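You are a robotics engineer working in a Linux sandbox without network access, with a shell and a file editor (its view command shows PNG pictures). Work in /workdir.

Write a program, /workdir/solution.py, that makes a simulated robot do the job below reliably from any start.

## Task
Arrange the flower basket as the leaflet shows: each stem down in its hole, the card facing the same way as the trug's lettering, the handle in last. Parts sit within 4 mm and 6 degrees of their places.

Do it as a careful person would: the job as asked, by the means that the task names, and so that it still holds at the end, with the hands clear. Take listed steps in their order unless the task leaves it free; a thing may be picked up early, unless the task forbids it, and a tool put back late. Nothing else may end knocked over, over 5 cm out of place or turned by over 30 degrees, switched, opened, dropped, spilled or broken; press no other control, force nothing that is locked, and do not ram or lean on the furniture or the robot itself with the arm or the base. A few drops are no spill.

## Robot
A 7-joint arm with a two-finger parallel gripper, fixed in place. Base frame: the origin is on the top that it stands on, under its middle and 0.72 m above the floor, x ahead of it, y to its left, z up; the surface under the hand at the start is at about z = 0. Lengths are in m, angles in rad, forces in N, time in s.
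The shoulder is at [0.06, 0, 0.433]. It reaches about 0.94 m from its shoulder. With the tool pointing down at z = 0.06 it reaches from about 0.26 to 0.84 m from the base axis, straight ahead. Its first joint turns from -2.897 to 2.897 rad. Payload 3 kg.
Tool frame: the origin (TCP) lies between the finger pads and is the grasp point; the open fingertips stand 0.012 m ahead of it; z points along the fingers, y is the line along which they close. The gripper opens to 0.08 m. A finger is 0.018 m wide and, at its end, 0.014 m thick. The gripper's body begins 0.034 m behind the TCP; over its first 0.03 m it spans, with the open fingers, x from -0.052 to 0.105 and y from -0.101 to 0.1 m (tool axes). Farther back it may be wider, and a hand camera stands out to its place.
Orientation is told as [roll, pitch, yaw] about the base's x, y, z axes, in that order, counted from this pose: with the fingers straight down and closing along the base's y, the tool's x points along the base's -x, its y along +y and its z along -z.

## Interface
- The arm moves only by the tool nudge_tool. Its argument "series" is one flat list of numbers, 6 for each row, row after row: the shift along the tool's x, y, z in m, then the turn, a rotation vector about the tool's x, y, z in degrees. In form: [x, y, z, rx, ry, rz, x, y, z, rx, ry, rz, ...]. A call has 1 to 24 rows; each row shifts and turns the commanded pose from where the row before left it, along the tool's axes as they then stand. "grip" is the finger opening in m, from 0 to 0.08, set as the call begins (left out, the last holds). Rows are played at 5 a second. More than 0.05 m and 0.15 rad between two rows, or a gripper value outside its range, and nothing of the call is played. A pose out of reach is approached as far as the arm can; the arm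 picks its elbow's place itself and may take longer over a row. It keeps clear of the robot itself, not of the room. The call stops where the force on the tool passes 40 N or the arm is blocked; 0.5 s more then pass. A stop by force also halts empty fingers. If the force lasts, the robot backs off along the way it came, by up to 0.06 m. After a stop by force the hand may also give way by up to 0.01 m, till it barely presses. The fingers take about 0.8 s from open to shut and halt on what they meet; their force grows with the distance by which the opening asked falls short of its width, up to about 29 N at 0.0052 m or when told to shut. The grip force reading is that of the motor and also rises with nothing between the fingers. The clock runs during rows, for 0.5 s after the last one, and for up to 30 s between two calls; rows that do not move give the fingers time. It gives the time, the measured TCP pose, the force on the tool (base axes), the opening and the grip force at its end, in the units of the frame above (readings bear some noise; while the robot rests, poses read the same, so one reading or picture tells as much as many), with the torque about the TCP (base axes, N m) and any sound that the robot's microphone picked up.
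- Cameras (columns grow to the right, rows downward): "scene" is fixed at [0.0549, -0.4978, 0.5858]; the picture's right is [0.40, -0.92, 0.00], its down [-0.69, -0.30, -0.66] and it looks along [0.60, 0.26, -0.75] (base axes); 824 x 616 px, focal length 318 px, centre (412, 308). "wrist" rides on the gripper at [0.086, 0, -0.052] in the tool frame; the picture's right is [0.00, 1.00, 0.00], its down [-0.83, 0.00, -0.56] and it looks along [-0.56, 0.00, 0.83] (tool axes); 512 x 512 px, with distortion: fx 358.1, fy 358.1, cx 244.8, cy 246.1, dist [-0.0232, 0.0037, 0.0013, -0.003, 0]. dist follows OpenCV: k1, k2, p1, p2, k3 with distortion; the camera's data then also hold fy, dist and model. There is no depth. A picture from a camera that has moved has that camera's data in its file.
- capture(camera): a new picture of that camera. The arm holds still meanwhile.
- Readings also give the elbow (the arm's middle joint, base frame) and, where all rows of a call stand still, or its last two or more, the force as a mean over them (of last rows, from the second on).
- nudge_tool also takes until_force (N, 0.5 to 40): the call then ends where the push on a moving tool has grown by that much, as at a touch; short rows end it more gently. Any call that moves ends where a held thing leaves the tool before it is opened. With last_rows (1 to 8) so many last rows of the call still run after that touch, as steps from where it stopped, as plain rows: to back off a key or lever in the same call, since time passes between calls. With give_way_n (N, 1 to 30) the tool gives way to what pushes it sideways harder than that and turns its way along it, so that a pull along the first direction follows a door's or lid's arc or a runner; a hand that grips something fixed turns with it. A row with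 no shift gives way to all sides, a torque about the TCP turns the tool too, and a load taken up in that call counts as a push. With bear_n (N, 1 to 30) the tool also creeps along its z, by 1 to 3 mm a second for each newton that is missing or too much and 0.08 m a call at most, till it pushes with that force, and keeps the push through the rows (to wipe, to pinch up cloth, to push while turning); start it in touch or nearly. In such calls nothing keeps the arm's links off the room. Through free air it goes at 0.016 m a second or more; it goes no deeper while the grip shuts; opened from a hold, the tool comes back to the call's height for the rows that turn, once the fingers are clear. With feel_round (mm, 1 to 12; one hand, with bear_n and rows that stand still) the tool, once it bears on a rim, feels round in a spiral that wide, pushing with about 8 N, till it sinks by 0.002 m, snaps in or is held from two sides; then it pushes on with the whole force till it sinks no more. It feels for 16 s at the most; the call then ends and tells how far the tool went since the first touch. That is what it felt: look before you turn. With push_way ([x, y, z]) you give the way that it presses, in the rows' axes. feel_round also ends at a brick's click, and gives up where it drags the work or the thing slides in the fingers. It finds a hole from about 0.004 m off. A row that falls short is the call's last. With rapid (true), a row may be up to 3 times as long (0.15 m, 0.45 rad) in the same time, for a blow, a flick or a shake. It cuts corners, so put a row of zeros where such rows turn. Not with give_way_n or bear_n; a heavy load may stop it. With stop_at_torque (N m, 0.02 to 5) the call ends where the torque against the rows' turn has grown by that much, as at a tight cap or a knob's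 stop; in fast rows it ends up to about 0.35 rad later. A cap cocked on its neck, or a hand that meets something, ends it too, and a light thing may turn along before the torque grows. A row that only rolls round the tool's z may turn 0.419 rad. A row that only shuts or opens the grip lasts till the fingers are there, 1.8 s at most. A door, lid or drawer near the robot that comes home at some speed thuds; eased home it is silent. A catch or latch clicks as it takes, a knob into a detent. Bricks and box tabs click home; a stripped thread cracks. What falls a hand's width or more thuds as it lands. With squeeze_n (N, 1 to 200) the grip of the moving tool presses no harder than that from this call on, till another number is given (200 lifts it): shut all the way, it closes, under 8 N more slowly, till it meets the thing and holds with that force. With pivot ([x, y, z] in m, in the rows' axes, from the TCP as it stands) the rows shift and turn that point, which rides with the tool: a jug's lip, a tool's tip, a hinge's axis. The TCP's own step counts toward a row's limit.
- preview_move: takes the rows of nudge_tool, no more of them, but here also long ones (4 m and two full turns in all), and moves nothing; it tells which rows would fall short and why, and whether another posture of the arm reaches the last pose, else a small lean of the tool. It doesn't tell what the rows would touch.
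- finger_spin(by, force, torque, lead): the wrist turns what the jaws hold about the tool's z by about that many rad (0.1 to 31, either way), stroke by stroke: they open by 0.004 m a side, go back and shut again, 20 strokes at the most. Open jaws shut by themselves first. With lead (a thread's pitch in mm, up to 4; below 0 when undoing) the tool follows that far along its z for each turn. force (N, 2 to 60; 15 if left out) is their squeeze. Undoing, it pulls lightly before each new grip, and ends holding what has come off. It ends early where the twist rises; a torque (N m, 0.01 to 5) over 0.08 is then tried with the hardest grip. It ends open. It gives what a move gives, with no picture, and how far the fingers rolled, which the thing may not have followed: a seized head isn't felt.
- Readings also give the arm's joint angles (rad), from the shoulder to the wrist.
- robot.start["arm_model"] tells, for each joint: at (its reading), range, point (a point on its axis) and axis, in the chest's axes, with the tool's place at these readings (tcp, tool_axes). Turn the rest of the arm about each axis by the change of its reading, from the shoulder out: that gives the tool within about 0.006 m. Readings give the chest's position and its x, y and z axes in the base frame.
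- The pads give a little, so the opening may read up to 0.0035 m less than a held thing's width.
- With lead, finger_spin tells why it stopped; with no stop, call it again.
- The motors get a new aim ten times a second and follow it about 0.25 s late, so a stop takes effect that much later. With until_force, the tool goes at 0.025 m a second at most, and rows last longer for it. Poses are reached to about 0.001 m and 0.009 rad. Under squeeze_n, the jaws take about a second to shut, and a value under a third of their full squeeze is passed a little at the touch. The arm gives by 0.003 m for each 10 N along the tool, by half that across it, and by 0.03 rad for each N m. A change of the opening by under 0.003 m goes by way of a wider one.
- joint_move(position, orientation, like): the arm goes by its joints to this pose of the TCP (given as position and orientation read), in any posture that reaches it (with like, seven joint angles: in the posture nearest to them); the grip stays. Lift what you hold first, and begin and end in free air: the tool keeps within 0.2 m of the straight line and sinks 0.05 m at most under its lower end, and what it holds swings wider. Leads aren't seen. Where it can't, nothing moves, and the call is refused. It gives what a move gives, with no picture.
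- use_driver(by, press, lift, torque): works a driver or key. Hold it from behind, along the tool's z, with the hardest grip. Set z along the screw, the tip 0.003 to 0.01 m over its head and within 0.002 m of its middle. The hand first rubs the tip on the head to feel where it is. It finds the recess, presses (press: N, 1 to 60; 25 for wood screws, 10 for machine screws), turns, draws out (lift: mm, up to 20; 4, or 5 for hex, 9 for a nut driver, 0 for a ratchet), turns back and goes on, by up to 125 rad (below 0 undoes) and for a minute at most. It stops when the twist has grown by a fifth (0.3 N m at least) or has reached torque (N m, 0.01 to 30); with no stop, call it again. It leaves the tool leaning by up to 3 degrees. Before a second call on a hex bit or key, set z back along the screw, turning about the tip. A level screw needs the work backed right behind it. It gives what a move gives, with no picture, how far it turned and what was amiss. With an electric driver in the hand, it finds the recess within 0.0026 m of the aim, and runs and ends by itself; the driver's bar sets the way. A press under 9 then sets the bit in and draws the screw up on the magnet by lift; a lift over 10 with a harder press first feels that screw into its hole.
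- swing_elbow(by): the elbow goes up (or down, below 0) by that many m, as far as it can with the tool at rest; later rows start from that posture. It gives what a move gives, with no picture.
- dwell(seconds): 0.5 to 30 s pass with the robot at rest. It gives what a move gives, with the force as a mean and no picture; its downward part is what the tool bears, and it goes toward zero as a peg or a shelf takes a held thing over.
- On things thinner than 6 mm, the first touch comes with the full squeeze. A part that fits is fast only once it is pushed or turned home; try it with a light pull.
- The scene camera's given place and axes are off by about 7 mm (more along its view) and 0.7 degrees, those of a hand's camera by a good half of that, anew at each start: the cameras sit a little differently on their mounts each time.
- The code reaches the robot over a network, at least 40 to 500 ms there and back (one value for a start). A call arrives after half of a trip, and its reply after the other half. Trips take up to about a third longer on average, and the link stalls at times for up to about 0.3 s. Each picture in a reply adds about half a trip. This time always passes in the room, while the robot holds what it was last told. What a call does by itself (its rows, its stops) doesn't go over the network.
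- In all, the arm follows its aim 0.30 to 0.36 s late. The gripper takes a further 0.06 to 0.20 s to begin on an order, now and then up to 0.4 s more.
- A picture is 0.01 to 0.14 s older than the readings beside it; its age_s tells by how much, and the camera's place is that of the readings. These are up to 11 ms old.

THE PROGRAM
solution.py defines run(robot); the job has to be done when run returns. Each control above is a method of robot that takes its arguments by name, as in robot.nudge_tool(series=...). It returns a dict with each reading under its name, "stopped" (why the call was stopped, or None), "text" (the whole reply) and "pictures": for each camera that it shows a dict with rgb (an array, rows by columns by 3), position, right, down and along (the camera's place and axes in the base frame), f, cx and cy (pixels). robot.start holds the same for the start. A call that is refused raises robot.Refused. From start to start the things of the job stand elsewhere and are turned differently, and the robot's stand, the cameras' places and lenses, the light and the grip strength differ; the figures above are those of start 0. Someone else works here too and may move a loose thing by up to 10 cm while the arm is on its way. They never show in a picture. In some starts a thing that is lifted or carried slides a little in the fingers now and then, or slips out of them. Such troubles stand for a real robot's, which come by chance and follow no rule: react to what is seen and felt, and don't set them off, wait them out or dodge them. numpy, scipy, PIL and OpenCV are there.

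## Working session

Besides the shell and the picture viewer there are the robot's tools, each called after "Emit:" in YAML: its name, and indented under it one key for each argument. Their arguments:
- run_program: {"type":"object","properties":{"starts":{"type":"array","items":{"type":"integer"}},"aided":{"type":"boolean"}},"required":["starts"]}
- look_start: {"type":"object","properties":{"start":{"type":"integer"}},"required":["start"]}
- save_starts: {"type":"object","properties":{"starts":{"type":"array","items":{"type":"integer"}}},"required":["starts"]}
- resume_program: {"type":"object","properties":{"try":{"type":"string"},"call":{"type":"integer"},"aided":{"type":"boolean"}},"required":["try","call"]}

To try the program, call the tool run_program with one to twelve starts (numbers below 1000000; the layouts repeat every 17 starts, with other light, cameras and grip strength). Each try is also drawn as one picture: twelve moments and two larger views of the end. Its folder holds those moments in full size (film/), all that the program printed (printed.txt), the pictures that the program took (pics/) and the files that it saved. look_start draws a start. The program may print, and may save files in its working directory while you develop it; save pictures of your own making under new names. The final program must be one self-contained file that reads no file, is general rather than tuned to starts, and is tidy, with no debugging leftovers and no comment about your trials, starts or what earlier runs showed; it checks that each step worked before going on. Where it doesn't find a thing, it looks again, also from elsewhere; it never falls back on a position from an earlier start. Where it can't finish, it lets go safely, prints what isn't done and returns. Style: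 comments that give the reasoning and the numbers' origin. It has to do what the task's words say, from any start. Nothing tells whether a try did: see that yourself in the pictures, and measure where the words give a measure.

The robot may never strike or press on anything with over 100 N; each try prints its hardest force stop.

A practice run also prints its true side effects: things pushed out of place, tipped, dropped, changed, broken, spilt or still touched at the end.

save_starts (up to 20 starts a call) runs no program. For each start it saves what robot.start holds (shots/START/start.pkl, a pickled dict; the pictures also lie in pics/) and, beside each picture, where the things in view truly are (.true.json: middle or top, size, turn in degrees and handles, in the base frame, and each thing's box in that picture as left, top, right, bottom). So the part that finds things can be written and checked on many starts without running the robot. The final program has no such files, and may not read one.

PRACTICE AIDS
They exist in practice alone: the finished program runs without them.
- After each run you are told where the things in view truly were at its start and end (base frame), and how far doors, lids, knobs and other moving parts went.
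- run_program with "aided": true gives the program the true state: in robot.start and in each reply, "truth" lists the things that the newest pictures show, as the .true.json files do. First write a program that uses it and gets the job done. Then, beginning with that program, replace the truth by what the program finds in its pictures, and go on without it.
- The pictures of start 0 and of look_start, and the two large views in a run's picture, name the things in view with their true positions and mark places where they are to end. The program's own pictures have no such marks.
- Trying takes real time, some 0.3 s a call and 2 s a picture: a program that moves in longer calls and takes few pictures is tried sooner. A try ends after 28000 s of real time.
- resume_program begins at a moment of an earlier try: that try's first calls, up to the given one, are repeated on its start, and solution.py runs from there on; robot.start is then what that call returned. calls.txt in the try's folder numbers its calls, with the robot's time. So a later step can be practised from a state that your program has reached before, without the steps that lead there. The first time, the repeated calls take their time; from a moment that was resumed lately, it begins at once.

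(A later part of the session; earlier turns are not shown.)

```bash
cd /workdir; ls dev; cat dev/mk.sh dev/x_log.py dev/x_cache.py dev/x_run.py dev/x_exp.py dev/lg.sh dev/ed.py
```

```text
TR.pkl
base.py
cal.pkl
ed.py
fin.py
found.pkl
lg.sh
lib.py
mk.sh
mkcache.py
mont.py
o1.py
o2.py
o3.py
t_cal.py
t_diag.py
t_dry.py
t_map.py
t_parts.py
t_plan.py
t_prof.py
t_route.py
t_search.py
t_table.py
x_cache.py
x_census.py
x_exp.py
x_log.py
x_phys.py
x_run.py
x_survey.py
#!/bin/bash
# usage: mk.sh [extra files]  -> solution.py from parts + extras
cd /workdir; cat parts/*.py "$@" > solution.py; python3 -c "import ast;ast.parse(open('solution.py').read())" && wc -l solution.py


# ---- development only ----
import pickle as _pickle, time as _time, traceback as _tb
np.set_printoptions(suppress=True,precision=4,linewidth=200)
_LOG=open('log.txt','w'); _S=dict(t=0.0,truth=[],calls=0,pics=[])
_MID={'trug':(0,0,.025),'brick':(0,0,.029),'flower board':(0,0,.017),'handle board':(0,0,.018),'leaflet':(0,.0965,.133),'handle':(0,0,.101),'card':(0,0,.037),'red rose':(0,0,.036),'pink rose':(0,0,.036),'daisy':(0,0,.054),'sunflower':(0,0,.071),'lavender':(0,0,.0725)}
_KEY={'handle':'cane','red rose':'red ch','pink rose':'pink ch','daisy':'daisy','sunflower':'sunfl','lavender':'lavender'}
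def _vs(th):
    n=th.kind.name; c=carry(th.frame,_MID[n]); L=[t for t in _S['truth'] if _KEY.get(n,n) in t['name']]
    s='<%s %s z%s'%(n,np.round(c,3),np.round(th.frame[:3,2],2))
    if L:
        t=min(L,key=lambda t:norm(c-t['centre'])); e=1000*(c-t['centre'])
        s+=' err%s'%np.round(e,1) if norm(e)<40 else ' FALSE?'
        s+=' dtilt%.0f'%(np.degrees(np.arccos(np.clip(th.frame[2,2],-1,1)))-t.get('tilt',0))
        if n in('trug','brick','card','handle','leaflet') or 'board' in n: s+=' dyaw%.1f'%((np.degrees(yaw_of(th.frame))-t['yaw']+180)%360-180)
    return s+'>'
def note(*words):
    def f(w):
        if isinstance(w,Thing): return _vs(w)
        if isinstance(w,(float,np.floating)): return '%.3g'%w
        return str(w)
    print('[%d|%.0f|%.0f]'%(_S['calls'],_S['t'],_time.process_time()),*map(f,words),file=_LOG,flush=True)
class _Spy:
    def __init__(s,robot): s.r=robot; s.Refused=robot.Refused; s.start=robot.start; s._take(robot.start)
    def _take(s,o):
        _S['t']=o.get('time',_S['t']) or _S['t']
        new=o.get('truth') or []
        names=[t['name'] for t in new]
        old=[u for u in _S['truth'] if u['name'] not in names or ('chenille' in u['name'] and 'sunfl' not in u['name'] and names.count(u['name'])<2 and all(t['name']!=u['name'] or norm(np.subtract(t['centre'],u['centre']))>0.004 for t in new))]
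        _S['truth']=list(new)+old[:40]
    def __getattr__(s,name):
        def call(**k):
            _S['calls']+=1
            try: o=getattr(s.r,name)(**k)
            except s.r.Refused as e:
                note('REFUSED',name,str(e)[:150]); raise
            s._take(o)
            if o.get('stopped'): note('  stopped',name,str(o['stopped'])[:90],o.get('wrist_force'))
            if o.get('sound') or 'thud' in o.get('text',''): note('  SOUND',[l for l in o.get('text','').split('\n') if 'thud' in l or 'sound' in l])
            return o
        return call
_snap=Eyes.shoot
def _snap2(self):
    p=_snap(self); p.call=_S['calls']; _S['pics'].append(dict(call=p.call,tool=self.arm.tool,width=self.arm.width,joints=self.arm.joints,truth=_S['truth'],held=self.held)); return p
Eyes.shoot=_snap2
def _dump(world,name):
    _pickle.dump(dict(things=[(t.kind.name,t.frame) for t in world.things],walls=tuple(world.walls),error=world.eyes.wrist.error,balance=world.eyes.wrist.balance,pics=_S['pics'],truth=_S['truth'],joints=world.arm.joints,call=_S['calls']),open(name,'wb'))

_CACHE=b'\x80\x04\x95\xb0\xf7\x00\x00\x00\x00\x00\x00}\x94(\x8c\x150.4576 0.3223 358.100\x94}\x94(\x8c\x06things\x94]\x94(\x8c\x04trug\x94]\x94(]\x94(G\xbf\xe5\x94\xf2L\xd6\xa08G?\xe7\xa0t\xf4\x82\xff\xa4G\xbeh(\x16&\x96\xc0XG?\xdb\xbb;\xbb\x8a\xc1me]\x94(G\xbf\xe7\xa0t\xf4\x82\xff\xa2G\xbf\xe5\x94\xf2L\xd6\x9f\xffG>z\xac\'\xc3\xe6u\xe4G\xbf\x8e,\xebr\x05\xdfse]\x94(G>g\x186\xd6\x100\xedG>z\xe8\x18\x98\xa2\xd6PG?\xef\xff\xff\xff\xff\xff\xc8G\xbe\x9dF\x83\xa9\xb7\xbf\xa0e]\x94(G\x00\x00\x00\x00\x00\x00\x00\x00G\x00\x00\x00\x00\x00\x00\x00\x00G\x00\x00\x00\x00\x00\x00\x00\x00G?\xf0\x00\x00\x00\x00\x00\x00ee\x86\x94\x8c\x0cflower board\x94]\x94(]\x94(G\xbf\xe6 Z ~\xee\xd5G?\xe7\x1e\x1b)\x15@\xe2G>r/^\x16\x8b\x14\xcbG?\xe4\xab\xbe#\x9fF%e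]\x94(G\xbf\xe7\x1e\x1b)\x15@\xbbG\xbf\xe6 Z ~\xee\xf3G>u\xc5\x15\x9d*\xa2\xa7G?\xcbdZ+\xa7\xbdme]\x94(G>|M\x16\x0c\xbd{\xd3G>>\xa5\x9c\xa5\x97=RG?\xef\xff\xff\xff\xff\xff\xcdG\xbe\xb7\x0e\x81\x04\x1c \x00e]\x94(G\x00\x00\x00\x00\x00\x00\x00\x00G\x00\x00\x00\x00\x00\x00\x00\x00G\x00\x00\x00\x00\x00\x00\x00\x00G?\xf0\x00\x00\x00\x00\x00\x00ee\x86\x94\x8c\x0chandle board\x94]\x94(]\x94(G\xbf\xdd+\xddGh\x0b\x15G?\xec{\x8bE\xf8+eG>m^\xc9\x02\xa4\xc5\x92G?\xd2c\xf9ae\xad\xbce]\x94(G\xbf\xec{\x8bE\xf8+YG\xbf\xdd+\xddGh\x0bCG>j\xde\xb4g\xaaa1G\xbf\xd3\xf0\xa3\xbd?\x14\xebe]\x94(G>r\xa6\xd7\x91K\x9c\x95G\xbe[\xc9\xff\x87f$\xb2G?\xef\xff\xff\xff\xff\xff\xe1G\xbe\xaf\xb9\xf8\xc7K\xc0\x00e]\x94(G\x00\x00\x00\x00\x00\x00\x00\x00G\x00\x00\x00\x00\x00\x00\x00\x00G\x00\x00\x00\x00\x00\x00\x00\x00G?\xf0\x00\x00\x00\x00\x00\x00ee\x86\x94\x8c\x07leaflet\x94]\x94(]\x94(G\xbf\xe6\xb1\xc8\xdb)\xb3pG?\xe6\x8ff\xe2$\x06SG>\x1b\xa3\xfc\xd3\xc4\x9c\xf7G?\xe3\xf8\x13\xe6\xf5p=e]\x94(G\xbf\xe6\x8ff\xe2$\x06QG\xbf\xe6\xb1\xc8\xdb)\xb3pG\xbe/\xbfY\xa4\x12\x88$G\xbf\xa82b\x98|\x93De]\x94(G\xbe\x19)W9\x10\xa5\xbdG\xbe0!\x1e\x87\\\xe4dG?\xef\xff\xff\xff\xff\xff\xffG>{\xeeu\x9fw+\xabe]\x94(G\x00\x00\x00\x00\x00\x00\x00\x00G\x00\x00\x00\x00\x00\x00\x00\x00G\x00\x00\x00\x00\x00\x00\x00\x00G?\xf0\x00\x00\x00\x00\x00\x00ee\x86\x94\x8c\x06handle\x94]\x94(]\x94(G\xbf\xdd/&X\xe4\xa7\xd7G?\xecz\xb3\xdc\x88DsG\xbe\xf3\xba\x89\x14\x9d\xf8\x9eG?\xd6_i\xbdp\xc0\xb7e]\x94(G\xbf\xecz\xa9 \xa0\x94\x9fG\xbf\xdd/\x1b\xa5\xbe\xa7\nG\xbfk\xb4dW\xd0\x00\xe6G\xbf\xd5\xf8B*\x80~*e]\x94(G\xbfh\xba\x11Z\xa3\xd9BG\xbfX\xfe\x11\xb8\x9b\x03\xddG?\xef\xff\xf4\x01\xb4M\xfdG?\x80\x7f\xd7\xd8\x1b\xc1\x03e]\x94(G\x00\x00\x00\x00\x00\x00\x00\x00G\x00\x00\x00\x00\x00\x00\x00\x00G\x00\x00\x00\x00\x00\x00\x00\x00G?\xf0\x00\x00\x00\x00\x00\x00ee\x86\x94\x8c\x04card\x94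]\x94(]\x94(G\xbf\xde\x1d\x87\xf3\xd3\xc1\xa9G?\xec<(Wx\x1ajG\xbf}\x16\xb8\xddq1BG?\xd3\xb4\x05s\xd9\x83\xd5e]\x94(G\xbf\xec<V\x89:\xae\xf8G\xbf\xde\x1c\xb7F\xcbz\xdcG?\x7fL\x06\xe3\x938\xc4G\xbf\xd4\x9c\xbbQ\x9c\x9b\x11e]\x94(G?k\xdbPE\x98\xd7\xe4G?\x842g\x97\xccI\x86G?\xef\xff\x8d\xe4\xb23\xe9G?\x80X\x8es\x91\xe9<e]\x94(G\x00\x00\x00\x00\x00\x00\x00\x00G\x00\x00\x00\x00\x00\x00\x00\x00G\x00\x00\x00\x00\x00\x00\x00\x00G?\xf0\x00\x00\x00\x00\x00\x00ee\x86\x94\x8c\x05brick\x94]\x94(]\x94(G?\xe9\xb2\x07\xba*\x85\xc2G\xbf\xe3\x12t\xe6\xb44\x93G\xbe"\x90\xb0\xa7\xd199G?\xcb\x10$\x7f\x90>Pe]\x94(G?\xe3\x12t\xe6\xb44\x91G?\xe9\xb2\x07\xba*\x85\xc2G>6\xb1i\xc1L\xbfCG\xbf\xd4Qo\x95\x11\xd4_e]\x94(G\xbe\x18I\x0fI\x1f\xec\x1aG\xbe7\xc1*\x02\xc9r\x18G?\xef\xff\xff\xff\xff\xff\xfcG?\x80bH\xdb\xb7\xd2\te]\x94(G\x00\x00\x00\x00\x00\x00\x00\x00G\x00\x00\x00\x00\x00\x00\x00\x00G\x00\x00\x00\x00\x00\x00\x00\x00G?\xf0\x00\x00\x00\x00\x00\x00ee\x86\x94\x8c\tsunflower\x94]\x94(]\x94(G?\xbc\x0bAn\x01\x04\x0fG\xbf\xea&\xb1f\xb9\x9a\x01G?\xe2\x1b&D\xb6b\x9aG?\xdfhw\xd8\x1d\x0c\x8ce]\x94(G?\xc4\x15\xab\x05k\x88\xf7G?\xe2q7\xa0.5\xc1G?\xe9\xaa"\x91\xe1 \x1fG\xbf\xbe\x16.\xcb\x8d\xcd!e]\x94(G\xbf\xefh\x99F\x1bl\x0cG?NG\xe5\x89*%(G?\xc8~\xaa\xae$t\xb8G?W>o\x01\xbf\x87ae]\x94(G\x00\x00\x00\x00\x00\x00\x00\x00G\x00\x00\x00\x00\x00\x00\x00\x00G\x00\x00\x00\x00\x00\x00\x00\x00G?\xf0\x00\x00\x00\x00\x00\x00ee\x86\x94\x8c\x05daisy\x94]\x94(]\x94(G?\xc4m\x84\xb3\x90\xe6\xa2G\xbf\xe9\xe6l\xc2\xf2nzG?\xe2\x16\x059\x06\xe2gG?\xe2\x00*`\x9a\x85\xf8e]\x94(G?\xcb\xc0Nk5\xf6CG?\xe2\xcb\t\xabii\xcbG?\xe8\xf4#\xd1H\x9d\xe1G?\xa3\xb3\x9c\x08\x18x\x95e]\x94(G\xbf\xee\xd1\x8f\xa57X5G\xbf_\\O\x17\xe9\xd8\x80G?\xd1:\xa4\xaeE\xfd\x88G?Z\xf2\x82\x85\xa9\x8f>e]\x94(G\x00\x00\x00\x00\x00\x00\x00\x00G\x00\x00\x00\x00\x00\x00\x00\x00G\x00\x00\x00\x00\x00\x00\x00\x00G?\xf0\x00\x00\x00\x00\x00\x00ee\x86\x94h=]\x94(]\x94(G?\xd2\xc9|Y\x1e\x19\xc6G?\xcdl\x0f\x87\xe3\x8a\xe0G?\xed\xb1V]\x10^\xacG?\xdaF\xc2\x16\x1dq\x96e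]\x94(G?\x99t\xcc\x08\xe9\xdf\x07G?\xee\xfd\xec\xfe[\xac\x9bG\xbf\xcf\xb7R\xac\x10L\xf5G?\xc6M%T\xcd\xd9\x7fe]\x94(G\xbf\xee\x94r\xc2i\xd1\x05G?\xb8\x86\x8c\'\xea\x83^G?\xd1\xd4Yx(\xcf\tG\xbfC\xda\xe2c2A\xc0e]\x94(G\x00\x00\x00\x00\x00\x00\x00\x00G\x00\x00\x00\x00\x00\x00\x00\x00G\x00\x00\x00\x00\x00\x00\x00\x00G?\xf0\x00\x00\x00\x00\x00\x00ee\x86\x94\x8c\x08red rose\x94]\x94(]\x94(G\xbf\x16<\x80z\x05\xaa\xecG?\xe0\xb1\xd5\xc1\xf6V\x00G\xbf\xebL\xcaw8\xccJG?\xd7B)y<E\xb0e]\x94(G\xbf\x13.\x87\xcd7b\xc5G\xbf\xebL\xcaya\xc8\tG\xbf\xe0\xb1\xd5\xbf`\x92\x06G?\xb9\xa2\xa0.2\xdd3e]\x94(G\xbf\xef\xff\xff\xfc\xa1\x9b\x00G>\xf3\r\xdc&\x15!hG?\x1c\xfaF2\x19V%G?\x8e\xcd\xabA\x9f\x92Ue]\x94(G\x00\x00\x00\x00\x00\x00\x00\x00G\x00\x00\x00\x00\x00\x00\x00\x00G\x00\x00\x00\x00\x00\x00\x00\x00G?\xf0\x00\x00\x00\x00\x00\x00ee\x86\x94hJ]\x94(]\x94(G?$\xf7\x80\xcd\x7f\xe7\x12G\xbf\xd7\xcd#I&\xdeSG\xbf\xed\xb4l\xcf\x18\xfe\xcaG?\xe9\xff\x1c\x9f\xe7\xd6\xa6e]\x94(G\xbf\x11\xfa\xe8g\xdbg\xaaG\xbf\xed\xb4l\xd6~\x00\x00G?\xd7\xcd#Bb\xbfaG?\xcc8\x18v^t\x97e]\x94(G\xbf\xef\xff\xff\xf7\xdeI\x94G>\xd1\x87]\xd8\x80\xa1\x80G\xbf&\xcej\xce^\'\x01G?\x97\x82,U\x02\xe2\x1fe]\x94(G\x00\x00\x00\x00\x00\x00\x00\x00G\x00\x00\x00\x00\x00\x00\x00\x00G\x00\x00\x00\x00\x00\x00\x00\x00G?\xf0\x00\x00\x00\x00\x00\x00ee\x86\x94\x8c\tpink rose\x94]\x94(]\x94(G?4\xbd\x15\xa6>\xa9OG\xbf\xe65\xa1\x98 L\xd5G?\xe7\t\xaaJ\x9f\x00\xfdG?\xe84\xada\xaf1\x81e]\x94(G?4=\x02\x00k\x83=G?\xe7\t\xaao\xf4\xcc-G?\xe65\xa1s>\xac\xcaG?\xd5\x81\x80"1\xed.e]\x94(G\xbf\xef\xff\xff\xcb\x85!\x84G>\xc6\x9a\xcd\xff\x17:YG?<\xfa\x07\xd1h=4G?\x8e\xf2\xec\\\x8fpye]\x94(G\x00\x00\x00\x00\x00\x00\x00\x00G\x00\x00\x00\x00\x00\x00\x00\x00G\x00\x00\x00\x00\x00\x00\x00\x00G?\xf0\x00\x00\x00\x00\x00\x00ee\x86\x94hW]\x94(]\x94(G\xbe\xfa\x80:\xd3\xa1\x10<G\xbf\xe0F\x95\xd7\xce\xda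,G\xbf\xeb\x8dA\xb9\xf56!G?\xdb\xc5\x13\x94LV\xbfe]\x94(G?\x11\xd2\xb0?\xf5v\x9eG\xbf\xeb\x8dA\xb9\x81\x9e\x00G?\xe0F\x95\xd6xF\xa3G?\xb5\xbd\xc4J\x85\xf3\x8fe]\x94(G\xbf\xef\xff\xff\xfe\x96rqG\xbf\x07\xf3\x9aS\x9b\xd83G?\r\x89\xe7wjn\xb4G?\x8e\xb7\xee \x08\x12\x8ce]\x94(G\x00\x00\x00\x00\x00\x00\x00\x00G\x00\x00\x00\x00\x00\x00\x00\x00G\x00\x00\x00\x00\x00\x00\x00\x00G?\xf0\x00\x00\x00\x00\x00\x00ee\x86\x94\x8c\x08lavender\x94]\x94(]\x94(G?\xef\xff\x0b5\xf4}\x1cG\xbf\x856\xb5\x84.hNG\xbf\x87\x00o\xbd\x18t0G?\xe5N\xf8\x03\xbe\xf45e]\x94(G?\x85yJ\x93JoGG?\xef\xff\x06\x9fF<CG?\x87(\xa4\x89.2VG?\xc0(\xb2|\x14\xdb!e]\x94(G?\x86\xc2Slw?\x8fG\xbf\x87e\xb1Cd\xac\xe0G?\xef\xfe\xf5\xa1\xa55\x9fG?\x80]\xdcK$\xf6\xfce]\x94(G\x00\x00\x00\x00\x00\x00\x00\x00G\x00\x00\x00\x00\x00\x00\x00\x00G\x00\x00\x00\x00\x00\x00\x00\x00G?\xf0\x00\x00\x00\x00\x00\x00ee\x86\x94hd]\x94(]\x94(G?\xef\xf4l\xfaB\x8b\x99G?\xab\x1a\x1e4\xb6\xcd\x19G?s\x1e\xf2\xdc\xd1\x83\x87G?\xe7\x89\xa2_\x17\xc9\xdde]\x94(G\xbf\xab!\x9d\xb8O\xaf\xb5G?\xef\xf3\xc8\x92\xb7\x05\x18G?\x8a\xe1\xd44\x03\n\x14G?\xc9^\x8b\x0f=JZe]\x94(G\xbfp?\x16\xa66\xb8\xf2G\xbf\x8bY\xcc\xa9m\xd6?G?\xef\xff4z\'\xcfDG?\x80a}\x1bt\xac\x93e]\x94(G\x00\x00\x00\x00\x00\x00\x00\x00G\x00\x00\x00\x00\x00\x00\x00\x00G\x00\x00\x00\x00\x00\x00\x00\x00G?\xf0\x00\x00\x00\x00\x00\x00ee\x86\x94e\x8c\x05walls\x94]\x94(]\x94(]\x94(G\xbf\xe5\x0f\x9b\xbe\xd4\x81\tG?\xe8\x17\x9c]\xde\x19\xd5G>\x1b\xa3\xfc\xd3\xc4\x9c\xf7G?\xf3Q\xc1\xd0\x8d\t\xfee]\x94(G\xbf\xe8\x17\x9c]\xde\x19\xd4G\xbf\xe5\x0f\x9b\xbe\xd4\x81\tG\xbe/\xbfY\xa4\x12\x88$G\xbf\xdcUg,\xe8j;e]\x94(G\xbe\x1d\x9c\xc6z@i\xf0G\xbe/L\xc0Pf\x8d\xcfG?\xef\xff\xff\xff\xff\xff\xffG?\xe0\x00\x006\x93\x08\xdee]\x94(G\x00\x00\x00\x00\x00\x00\x00\x00G\x00\x00\x00\x00\x00\x00\x00\x00G\x00\x00\x00\x00\x00\x00\x00\x00G?\xf0\x00\x00\x00\x00\x00\x00ee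]\x94(G@\x08\x00\x00\x00\x00\x00\x00G?\xe0\x00\x00\x00\x00\x00\x00G?\xf8\x00\x00\x00\x00\x00\x00e\x86\x94]\x94(]\x94(G\xbf\xe87\x81%\xfa&\xd7G?\xe4\xea\xe7\xb1\x95\t\xb0G>\x1b\xa3\xfc\xd3\xc4\x9c\xf7G?\xf0A\x9a))\xcd\x9ce]\x94(G\xbf\xe4\xea\xe7\xb1\x95\t\xaeG\xbf\xe87\x81%\xfa&\xd7G\xbe/\xbfY\xa4\x12\x88$G\xbf\xe4A\xba\xdd\xa7\xd6\x14e]\x94(G\xbe\x14\x96[?\xd1\x1e\x80G\xbe0\x87\xa3r\xacl\xfbG?\xef\xff\xff\xff\xff\xff\xffG?\xe0\x00\x006\\\xb2\x84e]\x94(G\x00\x00\x00\x00\x00\x00\x00\x00G\x00\x00\x00\x00\x00\x00\x00\x00G\x00\x00\x00\x00\x00\x00\x00\x00G?\xf0\x00\x00\x00\x00\x00\x00ee]\x94(G@\x08\x00\x00\x00\x00\x00\x00G?\xe0\x00\x00\x00\x00\x00\x00G?\xf8\x00\x00\x00\x00\x00\x00e\x86\x94]\x94(]\x94(G\xbf\xe8\x17\x9c]\xde\x19\xd7G\xbf\xe5\x0f\x9b\xbe\xd4\x81\x08G>\x1b\xa3\xfc\xd3\xc4\x9c\xf7G\xbf\xce\xec"2@\xa3\x04e]\x94(G?\xe5\x0f\x9b\xbe\xd4\x81\x08G\xbf\xe8\x17\x9c]\xde\x19\xd4G\xbe/\xbfY\xa4\x12\x88$G\xbf\xec^\xb3\x08\xb2\xa7ve]\x94(G>/L\xc0Pf\x8d\xcfG\xbe\x1d\x9c\xc6z@i\xf5G?\xef\xff\xff\xff\xff\xff\xffG?\xe0\x00\x006\xf1\xff6e]\x94(G\x00\x00\x00\x00\x00\x00\x00\x00G\x00\x00\x00\x00\x00\x00\x00\x00G\x00\x00\x00\x00\x00\x00\x00\x00G?\xf0\x00\x00\x00\x00\x00\x00ee]\x94(G@\x08\x00\x00\x00\x00\x00\x00G?\xe0\x00\x00\x00\x00\x00\x00G?\xf8\x00\x00\x00\x00\x00\x00e\x86\x94]\x94(]\x94(G\xbf\xe4\xea\xe7\xb1\x95\t\xb1G\xbf\xe87\x81%\xfa&\xd6G>\x1b\xa3\xfc\xd3\xc4\x9c\xf7G\xbf\xdb\xa4\x1f\xa7\x87\x93re]\x94(G?\xe87\x81%\xfa&\xd6G\xbf\xe4\xea\xe7\xb1\x95\t\xafG\xbe/\xbfY\xa4\x12\x88$G\xbf\xe6>c\xb9\xec.\xb4e]\x94(G>0\x87\xa3r\xacl\xfbG\xbe\x14\x96[?\xd1\x1e\x84G?\xef\xff\xff\xff\xff\xff\xffG?\xe0\x00\x007}S@e]\x94(G\x00\x00\x00\x00\x00\x00\x00\x00G\x00\x00\x00\x00\x00\x00\x00\x00G\x00\x00\x00\x00\x00\x00\x00\x00G?\xf0\x00\x00\x00\x00\x00\x00ee]\x94(G@\x08\x00\x00\x00\x00\x00\x00G?\xe0\x00\x00\x00\x00\x00\x00G?\xf8\x00\x00\x00\x00\x00\x00e\x86\x94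]\x94(]\x94(G?\xe8\x17\x9c]\xde\x19\xd5G?\xe5\x0f\x9b\xbe\xd4\x81\nG>\x1b\xa3\xfc\xd3\xc4\x9c\xf7G?\xf2B\xedu\xf1\xc1\x0be]\x94(G\xbf\xe5\x0f\x9b\xbe\xd4\x81\nG?\xe8\x17\x9c]\xde\x19\xd3G\xbe/\xbfY\xa4\x12\x88$G?\xeb\xcdA\x82\x1a\x1e1e]\x94(G\xbe/L\xc0Pf\x8d\xcfG>\x1d\x9c\xc6z@i\xedG?\xef\xff\xff\xff\xff\xff\xffG\xbf\xde\x14zn\xcf\xf9\x14e]\x94(G\x00\x00\x00\x00\x00\x00\x00\x00G\x00\x00\x00\x00\x00\x00\x00\x00G\x00\x00\x00\x00\x00\x00\x00\x00G?\xf0\x00\x00\x00\x00\x00\x00ee]\x94(G@\x08\x00\x00\x00\x00\x00\x00G?\xe0\x00\x00\x00\x00\x00\x00G?\xe0\xf5\xc2\x8f\\(\xf6e\x86\x94]\x94(]\x94(G?\xe4\xea\xe7\xb1\x95\t\xafG?\xe87\x81%\xfa&\xd8G>\x1b\xa3\xfc\xd3\xc4\x9c\xf7G?\xf5Nq\x19\x8b\x91\x87e]\x94(G\xbf\xe87\x81%\xfa&\xd8G?\xe4\xea\xe7\xb1\x95\t\xadG\xbe/\xbfY\xa4\x12\x88$G?\xe5\xac\xf23S\xa5ne]\x94(G\xbe0\x87\xa3r\xacl\xfaG>\x14\x96[?\xd1\x1e|G?\xef\xff\xff\xff\xff\xff\xffG\xbf\xde\x14zo\xe6\xa1(e]\x94(G\x00\x00\x00\x00\x00\x00\x00\x00G\x00\x00\x00\x00\x00\x00\x00\x00G\x00\x00\x00\x00\x00\x00\x00\x00G?\xf0\x00\x00\x00\x00\x00\x00ee]\x94(G@\x08\x00\x00\x00\x00\x00\x00G?\xe0\x00\x00\x00\x00\x00\x00G?\xe0\xf5\xc2\x8f\\(\xf6e\x86\x94e\x8c\x05error\x94]\x94(]\x94(G?\xef\xff\xc2p\xd2\x0c\x80G?\\\xc5#D\x9f|\xb4G?~\x8c`\xf4D\xf1\x11G\xbfJ.X\x9d\xc2\xdb\xd4e]\x94(G\xbf\\\xc7n\xae\xc6/(G?\xef\xff\xfc\xc2\x91\x96nG?\x11\x83\x16@\x03\xea<G?S/\xd2\x81\xab\x7fbe]\x94(G\xbf~\x< truncated 150514 characters >00G?\xf0\x00\x00\x00\x00\x00\x00ee]\x94(G@\x08\x00\x00\x00\x00\x00\x00G?\xe0\x00\x00\x00\x00\x00\x00G?\xe0\xf5\xc2\x8f\\(\xf6e\x86\x94eh\x9d]\x94(]\x94(G?\xef\xff\xe7;\xddy\xdfG?\\\xc7JRJo\xaeG?r\x8f\x7f]\x19=\xdfG\xbfa\xcb\xa2\x05`\xa9Ce]\x94(G\xbf]2V\x109\xa0\xbdG?\xef\xff\xdba\xc6\x9a\xc1G?w\x14\t\x07\x8e\r\x7fG\xbft3\n\xb5\xc6R\x9ee]\x94(G\xbfr\x85\t~\xd7\xedWG\xbfw\x1cn\xc9\xda\xe2eG?\xef\xff\xc9.8t\xf1G\xbfe\x92v\xe6\x0eJ\x90e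]\x94(G\x00\x00\x00\x00\x00\x00\x00\x00G\x00\x00\x00\x00\x00\x00\x00\x00G\x00\x00\x00\x00\x00\x00\x00\x00G?\xf0\x00\x00\x00\x00\x00\x00eeh\xa3]\x94(G?\xf2\x9a\xcak)\xac\xa7G?\xf0\x00\x00\x00\x00\x00\x00G?\xed\x95\xbc`\x9a\x90\xe8eh\xa5K\x08u\x8c\x160.4573 -0.0549 358.100\x94}\x94(h\x03]\x94(\x8c\x04trug\x94]\x94(]\x94(G\xbf\xe5Rs\x89u\x05\xbaG?\xe7\xdc\x88f\xfa\n\xf3G\xbeW\xd0\xfd$=F\xadG?\xd7\xe6\xebV\x10\xdfTe]\x94(G\xbf\xe7\xdc\x88f\xfa\n\xdeG\xbf\xe5Rs\x89u\x05\x8fG>z\xd7zWY\x93\xbdG?\xa7\x917\r\x0e\xe0\x0fe]\x94(G>p\x0c:\xd8\x95GrG>vS\'mNGFG?\xef\xff\xff\xff\xff\xff\xcaG>\xa6\xf9\xe9\xaeB\xbc\x8ee]\x94(G\x00\x00\x00\x00\x00\x00\x00\x00G\x00\x00\x00\x00\x00\x00\x00\x00G\x00\x00\x00\x00\x00\x00\x00\x00G?\xf0\x00\x00\x00\x00\x00\x00ee\x86\x94\x8c\x0cflower board\x94]\x94(]\x94(G\xbf\xe6?\x07\xfb[\xdc\xf3G?\xe7\x00\x96\xdb\xf1;\tG\xbebF\xcf8\xd9\xc5\x18G?\xe3\x88\xb6\xf9\xd9$\xd1e]\x94(G\xbf\xe7\x00\x96\xdb\xf1:\xffG\xbf\xe6?\x07\xfb[\xdc\xc5G>z^\xdaY\xfa\x1f\xd6G?\xd1&\xc9\xbe\xb1\x90ue]\x94(G>i4\xa4\x16\xfb\xa2|G>x\xe6\xc4\xfc\xd3\xb3.G?\xef\xff\xff\xff\xff\xff\xcaG\xbe\xc3\x1a\xf5\xfc\x01\xf0\x00e]\x94(G\x00\x00\x00\x00\x00\x00\x00\x00G\x00\x00\x00\x00\x00\x00\x00\x00G\x00\x00\x00\x00\x00\x00\x00\x00G?\xf0\x00\x00\x00\x00\x00\x00ee\x86\x94\x8c\x0chandle board\x94]\x94(]\x94(G\xbf\xea\xd2\x92-\x86\x84\xecG?\xe1s\x8e\x9fJ\xe1\x98G>`6+\xb8\x8f\xf3\xedG?\xc9\xbc\xb3\x17w+\x8be]\x94(G\xbf\xe1s\x8e\x9fJ\xe1lG\xbf\xea\xd2\x92-\x86\x84\xd2G>|\xb2\x95K\xf2\xa5\x12G\xbf\xd0b\x8a\xb9\xf83ne]\x94(G>vq\xd9\x89\xbe\xd0\x14G>s\xa2GD\xf4\x10\xa3G?\xef\xff\xff\xff\xff\xff\xc7G\xbe\xb4\xd8\xe6R\x9c\xc0\x00e]\x94(G\x00\x00\x00\x00\x00\x00\x00\x00G\x00\x00\x00\x00\x00\x00\x00\x00G\x00\x00\x00\x00\x00\x00\x00\x00G?\xf0\x00\x00\x00\x00\x00\x00ee\x86\x94\x8c\x07leaflet\x94]\x94(]\x94(G\xbf\xe6Ss\ry\xe4\xefG?\xe6\xec\xc6\x015\xac\x9eG\xbd\xd3\x01\xf9m\xf1\xb1\xadG?\xe1\x8d<\x1a\xa5m\x9ee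]\x94(G\xbf\xe6\xec\xc6\x015\xac\x99G\xbf\xe6Ss\ry\xe4\xf0G\xbeI\xd9\x13\xa0s&\x1aG\xbf\xa9M/\xe3\xd9"\xbee]\x94(G\xbeB\x9f\x049\x15Y\x99G\xbeA\xedix\xe8b\x99G?\xef\xff\xff\xff\xff\xff\xffG>g69\x18Y|\xf8e]\x94(G\x00\x00\x00\x00\x00\x00\x00\x00G\x00\x00\x00\x00\x00\x00\x00\x00G\x00\x00\x00\x00\x00\x00\x00\x00G?\xf0\x00\x00\x00\x00\x00\x00ee\x86\x94\x8c\x06handle\x94]\x94(]\x94(G\xbf\xea\xe2\xe5\x81Q3\xdcG?\xe1ZV\x8e\x85\nyG?^sIr~ -G?\xce\x9c\x93\xe3\x0f\xd6\xc7e]\x94(G\xbf\xe1Z]2g\xab&G\xbf\xea\xe2\xdc\xfa]\x89\xccG\xbfeq\xdd\xf7i\xc3\xbbG\xbf\xd4$\xd5\xd2\x0c\xa5fe]\x94(G?"\x9b\xde\x80\xbd\x86?G\xbfjF0Oc\xce\xfcG?\xef\xff\xf51@\xc9\xadG?\x80s\xeeq\x0e\xe9@e]\x94(G\x00\x00\x00\x00\x00\x00\x00\x00G\x00\x00\x00\x00\x00\x00\x00\x00G\x00\x00\x00\x00\x00\x00\x00\x00G?\xf0\x00\x00\x00\x00\x00\x00ee\x86\x94\x8c\x04card\x94]\x94(]\x94(G\xbf\xea\xbc\x0b\x9d\xeeNaG?\xe1\x95\xcdcr\x9d2G\xbft\x82\xfe\xbf=\xb4fG?\xcbY%n\xa8\x17\x18e]\x94(G\xbf\xe1\x95\xf6\xeb:ULG\xbf\xea\xbby\xfc\x9e\xec1G?\x86_l\xf8\xb8\x07\'G\xbf\xd1\x9f\xc5\xc9\xa7\xc8\xf6e]\x94(G?]\xd1\x03\xcd\xc8\xdd\xbdG?\x88S\xdd\x10K\x7f\xc1G?\xef\xffh\x90Y\x1f&G?\x80V\xde\xe5Y\x99\x93e]\x94(G\x00\x00\x00\x00\x00\x00\x00\x00G\x00\x00\x00\x00\x00\x00\x00\x00G\x00\x00\x00\x00\x00\x00\x00\x00G?\xf0\x00\x00\x00\x00\x00\x00ee\x86\x94\x8c\x05brick\x94]\x94(]\x94(G?\xea\xf5r\xdf0\xc7<G\xbf\xe1=|\xbb\x90u\x0bG\xbe\x0f\x9f\xf4\xca\xa0B\xa1G?\xc1\xccl\xf1\xa6\x93\x0fe]\x94(G?\xe1=|\xbb\x90u\nG?\xea\xf5r\xdf0\xc7<G\xbd\xd0\x10\xb6x\xdbL\xf0G\xbf\xcf^S\x90\x93\xf6\xc2e]\x94(G>\x0b\xb9\x81\x02\x9b\x8e\xa5G\xbd\xfe\xb1H\xfe=O\xdcG?\xef\xff\xff\xff\xff\xff\xffG?\x80bPH\xbb\xbf@e]\x94(G\x00\x00\x00\x00\x00\x00\x00\x00G\x00\x00\x00\x00\x00\x00\x00\x00G\x00\x00\x00\x00\x00\x00\x00\x00G?\xf0\x00\x00\x00\x00\x00\x00ee\x86\x94\x8c\tsunflower\x94]\x94(]\x94(G?\xc4U\xc9\xb6O\x9d\nG\xbf\xe2C;\xef\xbdrOG?\xe9\xc7\xcb[;0zG?\xd2n\xb5\xe3J\x9fAe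]\x94(G?\xbcG\xb4\xb1S\xa8XG?\xeaF\xe3\xda/F\x0bG?\xe1\xea\xd01{\xc1\xfbG?\xd1B\xe1\x8d\x85\t\x87e]\x94(G\xbf\xefe,&\xf2P\x91G?\x08\t\xde\xcb\x84S\tG?\xc8\xc4\xa0\xb7\xa8\x17"G?Z\xb0\xd4\xcf\xac}\xafe]\x94(G\x00\x00\x00\x00\x00\x00\x00\x00G\x00\x00\x00\x00\x00\x00\x00\x00G\x00\x00\x00\x00\x00\x00\x00\x00G?\xf0\x00\x00\x00\x00\x00\x00ee\x86\x94\x8c\x05daisy\x94]\x94(]\x94(G\xbf\xb3L\xdb2\xc8\xff\xb0G\xbf\xe6\xc7]r\x18\xf9hG\xbf\xe6X^&\xcc\xf4\xd1G?\xe1\xf6\x9d\xf9\xab\x9e\xfae]\x94(G?\xb3g\xb4\xa8?\x0e\xb1G\xbf\xe6y\x9cHd\xe9\x04G?\xe6\xa65\xab\x95L\xc2G?\xd6vN\xfb~\xeaEe]\x94(G\xbf\xef\xd1\x0c\xa7\x8f[oG?<3F%H=\xecG?\xbb^a[\xcf\xdd\x1fG?\x84\x04\x862\x04\x9f\xeee]\x94(G\x00\x00\x00\x00\x00\x00\x00\x00G\x00\x00\x00\x00\x00\x00\x00\x00G\x00\x00\x00\x00\x00\x00\x00\x00G?\xf0\x00\x00\x00\x00\x00\x00ee\x86\x94j\x01\t\x00\x00]\x94(]\x94(G?\xbbl0\xb6\x8b 5G?\xea|\xcc\x98\tg\x14G?\xe1\xa0(\xb0-l\xabG?\xe8\x08\xf9\x06\xb8\xde\xbae]\x94(G\xbf\xc42-\xb1\xde\x12\x86G?\xe1\xf4\xb2{\x11\xbe\xc8G\xbf\xea\x00w\xd4C\xac\xb1G?\xcc\x88\xe1\x1fE\x9d\xb3e]\x94(G\xbf\xefi\xa6\x8d\xd6{yG?!\xa9%\x95\x90s\xc9G?\xc8i\x1e\x95E,|G?[\xb6;\x87av\x9fe]\x94(G\x00\x00\x00\x00\x00\x00\x00\x00G\x00\x00\x00\x00\x00\x00\x00\x00G\x00\x00\x00\x00\x00\x00\x00\x00G?\xf0\x00\x00\x00\x00\x00\x00ee\x86\x94\x8c\x08red rose\x94]\x94(]\x94(G?\x05\x14i\xc6\xd4\x13\x1bG\xbf\xefT\x10\xe6e>\x12G\xbf\xca\x165\x97,\xecoG?\xe2\xaf,\xf00\x83\xfde]\x94(G\xbf"\xebi\xec\x0f\x9d\xc2G\xbf\xca\x165\x9f+\xdb\xd0G?\xefT\x10\xe0\xb5\xaf\xc1G?\xb4s\x7f\xcbo\xaa\xb6e]\x94(G\xbf\xef\xff\xff\xf9\xf9\x1b\xbeG\xbe\xe4\xda\xfeRl\x04jG\xbf#\x98\xb6\x05v\x8d*G?\x97~\x18\x06w`ie]\x94(G\x00\x00\x00\x00\x00\x00\x00\x00G\x00\x00\x00\x00\x00\x00\x00\x00G\x00\x00\x00\x00\x00\x00\x00\x00G?\xf0\x00\x00\x00\x00\x00\x00ee\x86\x94j\x0e\t\x00\x00]\x94(]\x94(G\xbe\xe0x\xd1\xbb\x85\xffCG\xbf\xef\xfd\x99W/\x82\xadG?\x98\xca^\xbc\xb6\xcd\xcbG?\xd5\x18<k\x8fR\xa0e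]\x94(G\xbf\x11\xa7\xaf6\xc7O\nG?\x98\xca^\xc4\xden\x9cG?\xef\xfd\x99U\xfaa[G?\xc9\xd5)\xdd\xd3\xf7,e]\x94(G\xbf\xef\xff\xff\xfe\xc4\x0f\x99G>\xda\x18u\x93\xaa\tpG\xbf\x11\xb3\x1e\xe0\xf2\xd7\xdfG?\x8e\xaa/\xd4\r,\x95e]\x94(G\x00\x00\x00\x00\x00\x00\x00\x00G\x00\x00\x00\x00\x00\x00\x00\x00G\x00\x00\x00\x00\x00\x00\x00\x00G?\xf0\x00\x00\x00\x00\x00\x00ee\x86\x94\x8c\tpink rose\x94]\x94(]\x94(G?\x10\x13\xab"\\\xe8\x92G\xbf\xd8UW\x809\xb5\xf2G\xbf\xed\x98\xc9C\x95\xbe\x01G?\xe9\xad\xdc\x91P\xfa(e]\x94(G>\xf2~3\xaa\xab\x90\xcdG\xbf\xed\x98\xc9D8\x81\xdfG?\xd8UW\x82\x00\xfa\x9eG?\xd3\x9ere\x13\xd2Re]\x94(G\xbf\xef\xff\xff\xfe\xe8)AG\xbf\x04\xc6\xf5\xdb\x0f[\xacG\xbf\n9-!\x13\xedEG?\x97\x88\xa1,\xfe\xa4\xc0e]\x94(G\x00\x00\x00\x00\x00\x00\x00\x00G\x00\x00\x00\x00\x00\x00\x00\x00G\x00\x00\x00\x00\x00\x00\x00\x00G?\xf0\x00\x00\x00\x00\x00\x00ee\x86\x94j\x1b\t\x00\x00]\x94(]\x94(G?\xef\xe5t\xd5h\xcd0G?\xaef\xc5"w\x8d\x14G?\xab\xc7\xf8\x82\x12\xcc\x1aG?\xe03]}M\xba\xb2e]\x94(G\xbf\xad\xa2%\xfe\x81\xce\xbbG?\xef\xee\xdcS\x9c\xd4_G\xbf\x9d\x818\xdd\xdb\x81\x9aG?\xd10\xfd\x0e\x90\xe0Se]\x94(G\xbf\xac\x99V\x85qh\x1dG?\x9a1\x7f\xbd\x8f]\xb9G?\xef\xf0\x86\x8f\x91P\x90G?\x80\xd2\r:\xc7\xf1\xa0e]\x94(G\x00\x00\x00\x00\x00\x00\x00\x00G\x00\x00\x00\x00\x00\x00\x00\x00G\x00\x00\x00\x00\x00\x00\x00\x00G?\xf0\x00\x00\x00\x00\x00\x00ee\x86\x94\x8c\x08lavender\x94]\x94(]\x94(G?\xef\xfa\xa2\xc8\xcf\xbc/G\xbf\xa2\x1e*wq\x12~G?~\xea\xce\xa1{I\x13G?\xe6^2pr\x85\x11e]\x94(G?\xa2\x183\xc7\xde!IG?\xef\xfa\xbb,\xdbd\xa7G?x\xe5\xa6\x02?\xa7\xfbG?\xd0 J(\xc6\x16\xd8e]\x94(G\xbf\x7f\xc7A\xcd\xaf2oG\xbfw\xc9\xc24"kYG?\xef\xff\x9d\x83\x99\x80\xaaG?\x80_\xfb+&\x1a\x8ae]\x94(G\x00\x00\x00\x00\x00\x00\x00\x00G\x00\x00\x00\x00\x00\x00\x00\x00G\x00\x00\x00\x00\x00\x00\x00\x00G?\xf0\x00\x00\x00\x00\x00\x00ee\x86\x94j(\t\x00\x00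]\x94(]\x94(G?\xef\x0e\xb5\xdf*^\xc7G\xbf\xce\xbf#\x9bS\xd2\xe5G\xbf\x92\xe9}Q\xfd\x8eMG?\xe4&\x151d\x952e]\x94(G?\xce\xc7\x96\x9c\xd7\xb9\x13G?\xef\x0e\xe2\x0f%\xd7AG?\x8b0\x83\xa2\x98Q\xf6G?\xc7\x03\xfa)\xbbRee]\x94(G?\x8e.\x01\x81\xa9\xe8\xedG\xbf\x91\xbd\xf6Dh\xdd\x85G?\xef\xfd\xe1r6-\xcaG?\x80_\xa4%).\xfae]\x94(G\x00\x00\x00\x00\x00\x00\x00\x00G\x00\x00\x00\x00\x00\x00\x00\x00G\x00\x00\x00\x00\x00\x00\x00\x00G?\xf0\x00\x00\x00\x00\x00\x00ee\x86\x94ehq]\x94(]\x94(]\x94(G\xbf\xe4\xaa\xf9;\x82\x86\x1fG?\xe8n\'\xd7\xe1\x15\x19G\xbd\xd3\x01\xf9m\xf1\xb1\xadG?\xf26C\xf1\xe5\xeeWe]\x94(G\xbf\xe8n\'\xd7\xe1\x15\x14G\xbf\xe4\xaa\xf9;\x82\x86!G\xbeI\xd9\x13\xa0s&\x1aG\xbf\xdb\xdd\x07\xe4\xb1V\xe4e]\x94(G\xbeC\xd4V\xaf\x97)\x81G\xbe@\x94\xc0\xfa\xb1\xba\x1dG?\xef\xff\xff\xff\xff\xff\xffG?\xe0\x00\x00\x14\xbd]ue]\x94(G\x00\x00\x00\x00\x00\x00\x00\x00G\x00\x00\x00\x00\x00\x00\x00\x00G\x00\x00\x00\x00\x00\x00\x00\x00G?\xf0\x00\x00\x00\x00\x00\x00ee]\x94(G@\x08\x00\x00\x00\x00\x00\x00G?\xe0\x00\x00\x00\x00\x00\x00G?\xf8\x00\x00\x00\x00\x00\x00e\x86\x94]\x94(]\x94(G\xbf\xe7\xdf\xeeW\x11\xcd\x03G?\xe5N\xa5a\xdf\xdd\xecG\xbd\xd3\x01\xf9m\xf1\xb1\xadG?\xeee\xaf\xa6\x19F\x82e]\x94(G\xbf\xe5N\xa5a\xdf\xdd\xe6G\xbf\xe7\xdf\xeeW\x11\xcd\x03G\xbeI\xd9\x13\xa0s&\x1aG\xbf\xe4\x1e\xbf\xb3\x91qhe]\x94(G\xbeARXt\xb5\xfaeG\xbeC/\x97[v\x86\x13G?\xef\xff\xff\xff\xff\xff\xffG?\xe0\x00\x00\x13{\xa8\xdae]\x94(G\x00\x00\x00\x00\x00\x00\x00\x00G\x00\x00\x00\x00\x00\x00\x00\x00G\x00\x00\x00\x00\x00\x00\x00\x00G?\xf0\x00\x00\x00\x00\x00\x00ee]\x94(G@\x08\x00\x00\x00\x00\x00\x00G?\xe0\x00\x00\x00\x00\x00\x00G?\xf8\x00\x00\x00\x00\x00\x00e\x86\x94]\x94(]\x94(G\xbf\xe8n\'\xd7\xe1\x15\x1aG\xbf\xe4\xaa\xf9;\x82\x86\x1eG\xbd\xd3\x01\xf9m\xf1\xb1\xadG\xbf\xd1\xe3\x12W\x12\xb2\x18e]\x94(G?\xe4\xaa\xf9;\x82\x86 G\xbf\xe8n\'\xd7\xe1\x15\x15G\xbeI\xd9\x13\xa0s&\x1aG\xbf\xec\x19\x175R\xc3\xaae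]\x94(G>@\x94\xc0\xfa\xb1\xba\x1cG\xbeC\xd4V\xaf\x97)\x82G?\xef\xff\xff\xff\xff\xff\xffG?\xe0\x00\x00\x11\xd3\x8d\x05e]\x94(G\x00\x00\x00\x00\x00\x00\x00\x00G\x00\x00\x00\x00\x00\x00\x00\x00G\x00\x00\x00\x00\x00\x00\x00\x00G?\xf0\x00\x00\x00\x00\x00\x00ee]\x94(G@\x08\x00\x00\x00\x00\x00\x00G?\xe0\x00\x00\x00\x00\x00\x00G?\xf8\x00\x00\x00\x00\x00\x00e\x86\x94]\x94(]\x94(G\xbf\xe5N\xa5a\xdf\xdd\xecG\xbf\xe7\xdf\xeeW\x11\xcd\x02G\xbd\xd3\x01\xf9m\xf1\xb1\xadG\xbf\xdeC\x89\xd9\x84>\x08e]\x94(G?\xe7\xdf\xeeW\x11\xcd\x02G\xbf\xe5N\xa5a\xdf\xdd\xe8G\xbeI\xd9\x13\xa0s&\x1aG\xbf\xe6\x12>\xf7\xa0-}e]\x94(G>C/\x97[v\x86\x12G\xbeARXt\xb5\xfagG?\xef\xff\xff\xff\xff\xff\xffG?\xe0\x00\x00\x13\tEFe]\x94(G\x00\x00\x00\x00\x00\x00\x00\x00G\x00\x00\x00\x00\x00\x00\x00\x00G\x00\x00\x00\x00\x00\x00\x00\x00G?\xf0\x00\x00\x00\x00\x00\x00ee]\x94(G@\x08\x00\x00\x00\x00\x00\x00G?\xe0\x00\x00\x00\x00\x00\x00G?\xf8\x00\x00\x00\x00\x00\x00e\x86\x94]\x94(]\x94(G?\xe8n\'\xd7\xe1\x15\x18G?\xe4\xaa\xf9;\x82\x86!G\xbd\xd3\x01\xf9m\xf1\xb1\xadG?\xf1L\x1c^?\x17\xffe]\x94(G\xbf\xe4\xaa\xf9;\x82\x86"G?\xe8n\'\xd7\xe1\x15\x13G\xbeI\xd9\x13\xa0s&\x1aG?\xec\xfd>)\x04*pe]\x94(G\xbe@\x94\xc0\xfa\xb1\xba\x1eG>C\xd4V\xaf\x97)\x80G?\xef\xff\xff\xff\xff\xff\xffG\xbf\xde\x14z\xa6x\\\xfbe]\x94(G\x00\x00\x00\x00\x00\x00\x00\x00G\x00\x00\x00\x00\x00\x00\x00\x00G\x00\x00\x00\x00\x00\x00\x00\x00G?\xf0\x00\x00\x00\x00\x00\x00ee]\x94(G@\x08\x00\x00\x00\x00\x00\x00G?\xe0\x00\x00\x00\x00\x00\x00G?\xe0\xf5\xc2\x8f\\(\xf6e\x86\x94]\x94(]\x94(G?\xe5N\xa5a\xdf\xdd\xeaG?\xe7\xdf\xeeW\x11\xcd\x04G\xbd\xd3\x01\xf9m\xf1\xb1\xadG?\xf4d:>\xdbz\xfbe]\x94(G\xbf\xe7\xdf\xeeW\x11\xcd\x04G?\xe5N\xa5a\xdf\xdd\xe5G\xbeI\xd9\x13\xa0s&\x1aG?\xe6\xf6e\xebQ\x94Be]\x94(G\xbeC/\x97[v\x86\x14G>ARXt\xb5\xfaeG?\xef\xff\xff\xff\xff\xff\xffG\xbf\xde\x14z\xa8\xe3\xcd|e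]\x94(G\x00\x00\x00\x00\x00\x00\x00\x00G\x00\x00\x00\x00\x00\x00\x00\x00G\x00\x00\x00\x00\x00\x00\x00\x00G?\xf0\x00\x00\x00\x00\x00\x00ee]\x94(G@\x08\x00\x00\x00\x00\x00\x00G?\xe0\x00\x00\x00\x00\x00\x00G?\xe0\xf5\xc2\x8f\\(\xf6e\x86\x94eh\x9d]\x94(]\x94(G?\xef\xff\xbe\xcc\x04\xd8\x90G\xbfwz`\xbb\x1c\xe5\xe8G?v.o\xef\xdb\xe4\xd0G\xbfW\x8d\xab9n\xca0e]\x94(G?w\x853<\xa4\xd1\xbdG?\xef\xff\xd9\xab{2-G\xbf_\x00\x9bs\x00M\xbeG\xbfd\x15\xc1!)a\xd8e]\x94(G\xbfv"\xf5\xde?\xcf\xa2G?_\x82\xc9\xef5\xb6\xdeG?\xef\xff\xdd~\x8d$\xebG\xbfCq{\x86\x86\xb1Oe]\x94(G\x00\x00\x00\x00\x00\x00\x00\x00G\x00\x00\x00\x00\x00\x00\x00\x00G\x00\x00\x00\x00\x00\x00\x00\x00G?\xf0\x00\x00\x00\x00\x00\x00eeh\xa3]\x94(G?\xf0p8\x1c\x0e\x07\x04G?\xf0\x00\x00\x00\x00\x00\x00G?\xefwwwwwweh\xa5K\tuu.'

def nm(h):
    H=h.tool; lean=np.degrees(np.arccos(np.clip(-H[2,2],-1,1)))*(1 if H[2,0]<1e-6 else -1)
    return ('rim' if abs(H[2,1])>0.95 else '%d'%round(lean))+'/w%.0f/z%.0f/o%.0f%s'%(1000*h.width,1000*h.point[2],1000*h.opening,'R'*h.rough)
def _key(start): return '%.4f %.4f %.3f'%(start['position'][0],start['position'][1],start['pictures']['wrist']['f'])
def run(robot):
    robot=_Spy(robot); job=Job(robot); world=job.world
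    try:
        C=_pickle.loads(_CACHE).get(_key(robot.start)) if '_CACHE' in globals() else None
        if C:
            K={k.name:k for k in (*PARTS,TRUG,RACK,BOARD,LEAFLET)}
            world.things=[Thing(K[n],np.array(f)) for n,f in C['things']]; world.walls=Shape([(np.array(a),np.array(b)) for a,b in C['walls']]); world.unseen=0.08
            job.eyes.wrist.error=np.array(C['error']); job.eyes.wrist.balance=np.array(C['balance'])
        else:
            world.survey(); _dump(world,'world.pkl')
        for t in world.things: note('START',t)
        job.build()
        job.arm.withdraw(world.obstacles(),0.25)
    except Exception as e: note(_tb.format_exc()); print('EXC',repr(e)[:100])
    for t in world.things: note('FINAL',t)
    note('cpu',_time.process_time())
    print('undone',len(job.basket.undone()),'cpu %.0f'%_time.process_time(),'calls',_S['calls'])
    _dump(world,'end.pkl')

# experiment: a different short list of steps for each start, and a cap on the time
_run0=run
def run(robot):
    global STEPS
    k=_pickle.loads(_CACHE)[_key(robot.start)]['k']; S=STEPS
    lists=[(2,6,11),(4,8,9),(6,2,1),(8,4,11),(2,9,6),(9,1,4),(1,7,5),(7,3,11),(3,8,10),(5,11,7),(10,6,3),(11,5,8)]
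    STEPS=(S[0],)+tuple(S[i] for i in lists[k%12])
    Job.save_hemmed_in=lambda s:None
    adv=Job.advance
    def advance(s,slot):
        if _S['t']>400: raise Trouble('time')
        return adv(s,slot)
    Job.advance=advance
    _run0(robot)
#!/bin/bash
# condensed log
grep -v "START\|FINAL\|guesses\|sweep\|gauge other" runs/$1/log.txt | sed -E 's/ z\[[^]]*\]//g; s/(stays) <[^>]*> /\1 /; s/(gauge) <[^>]*> /\1 /; s/  +/ /g; s/; the commanded po//; s/stopped nudge_tool stopped in/stop/; s/the force on the tool changed by as much as was asked/touch/' | cut -c1-${2:-200}
def sub(f,a,b,n=1):
    f=f if '/' in f else '/workdir/parts/'+f
    s=open(f).read(); assert a in s,(f,a); open(f,'w').write(s.replace(a,b) if n==0 else s.replace(a,b,n))
def between(f,a,b,new):
    f=f if '/' in f else '/workdir/parts/'+f
    s=open(f).read(); i=s.index(a); j=len(s) if b is None else s.index(b,i); open(f,'w').write(s[:i]+new+s[j:])
```

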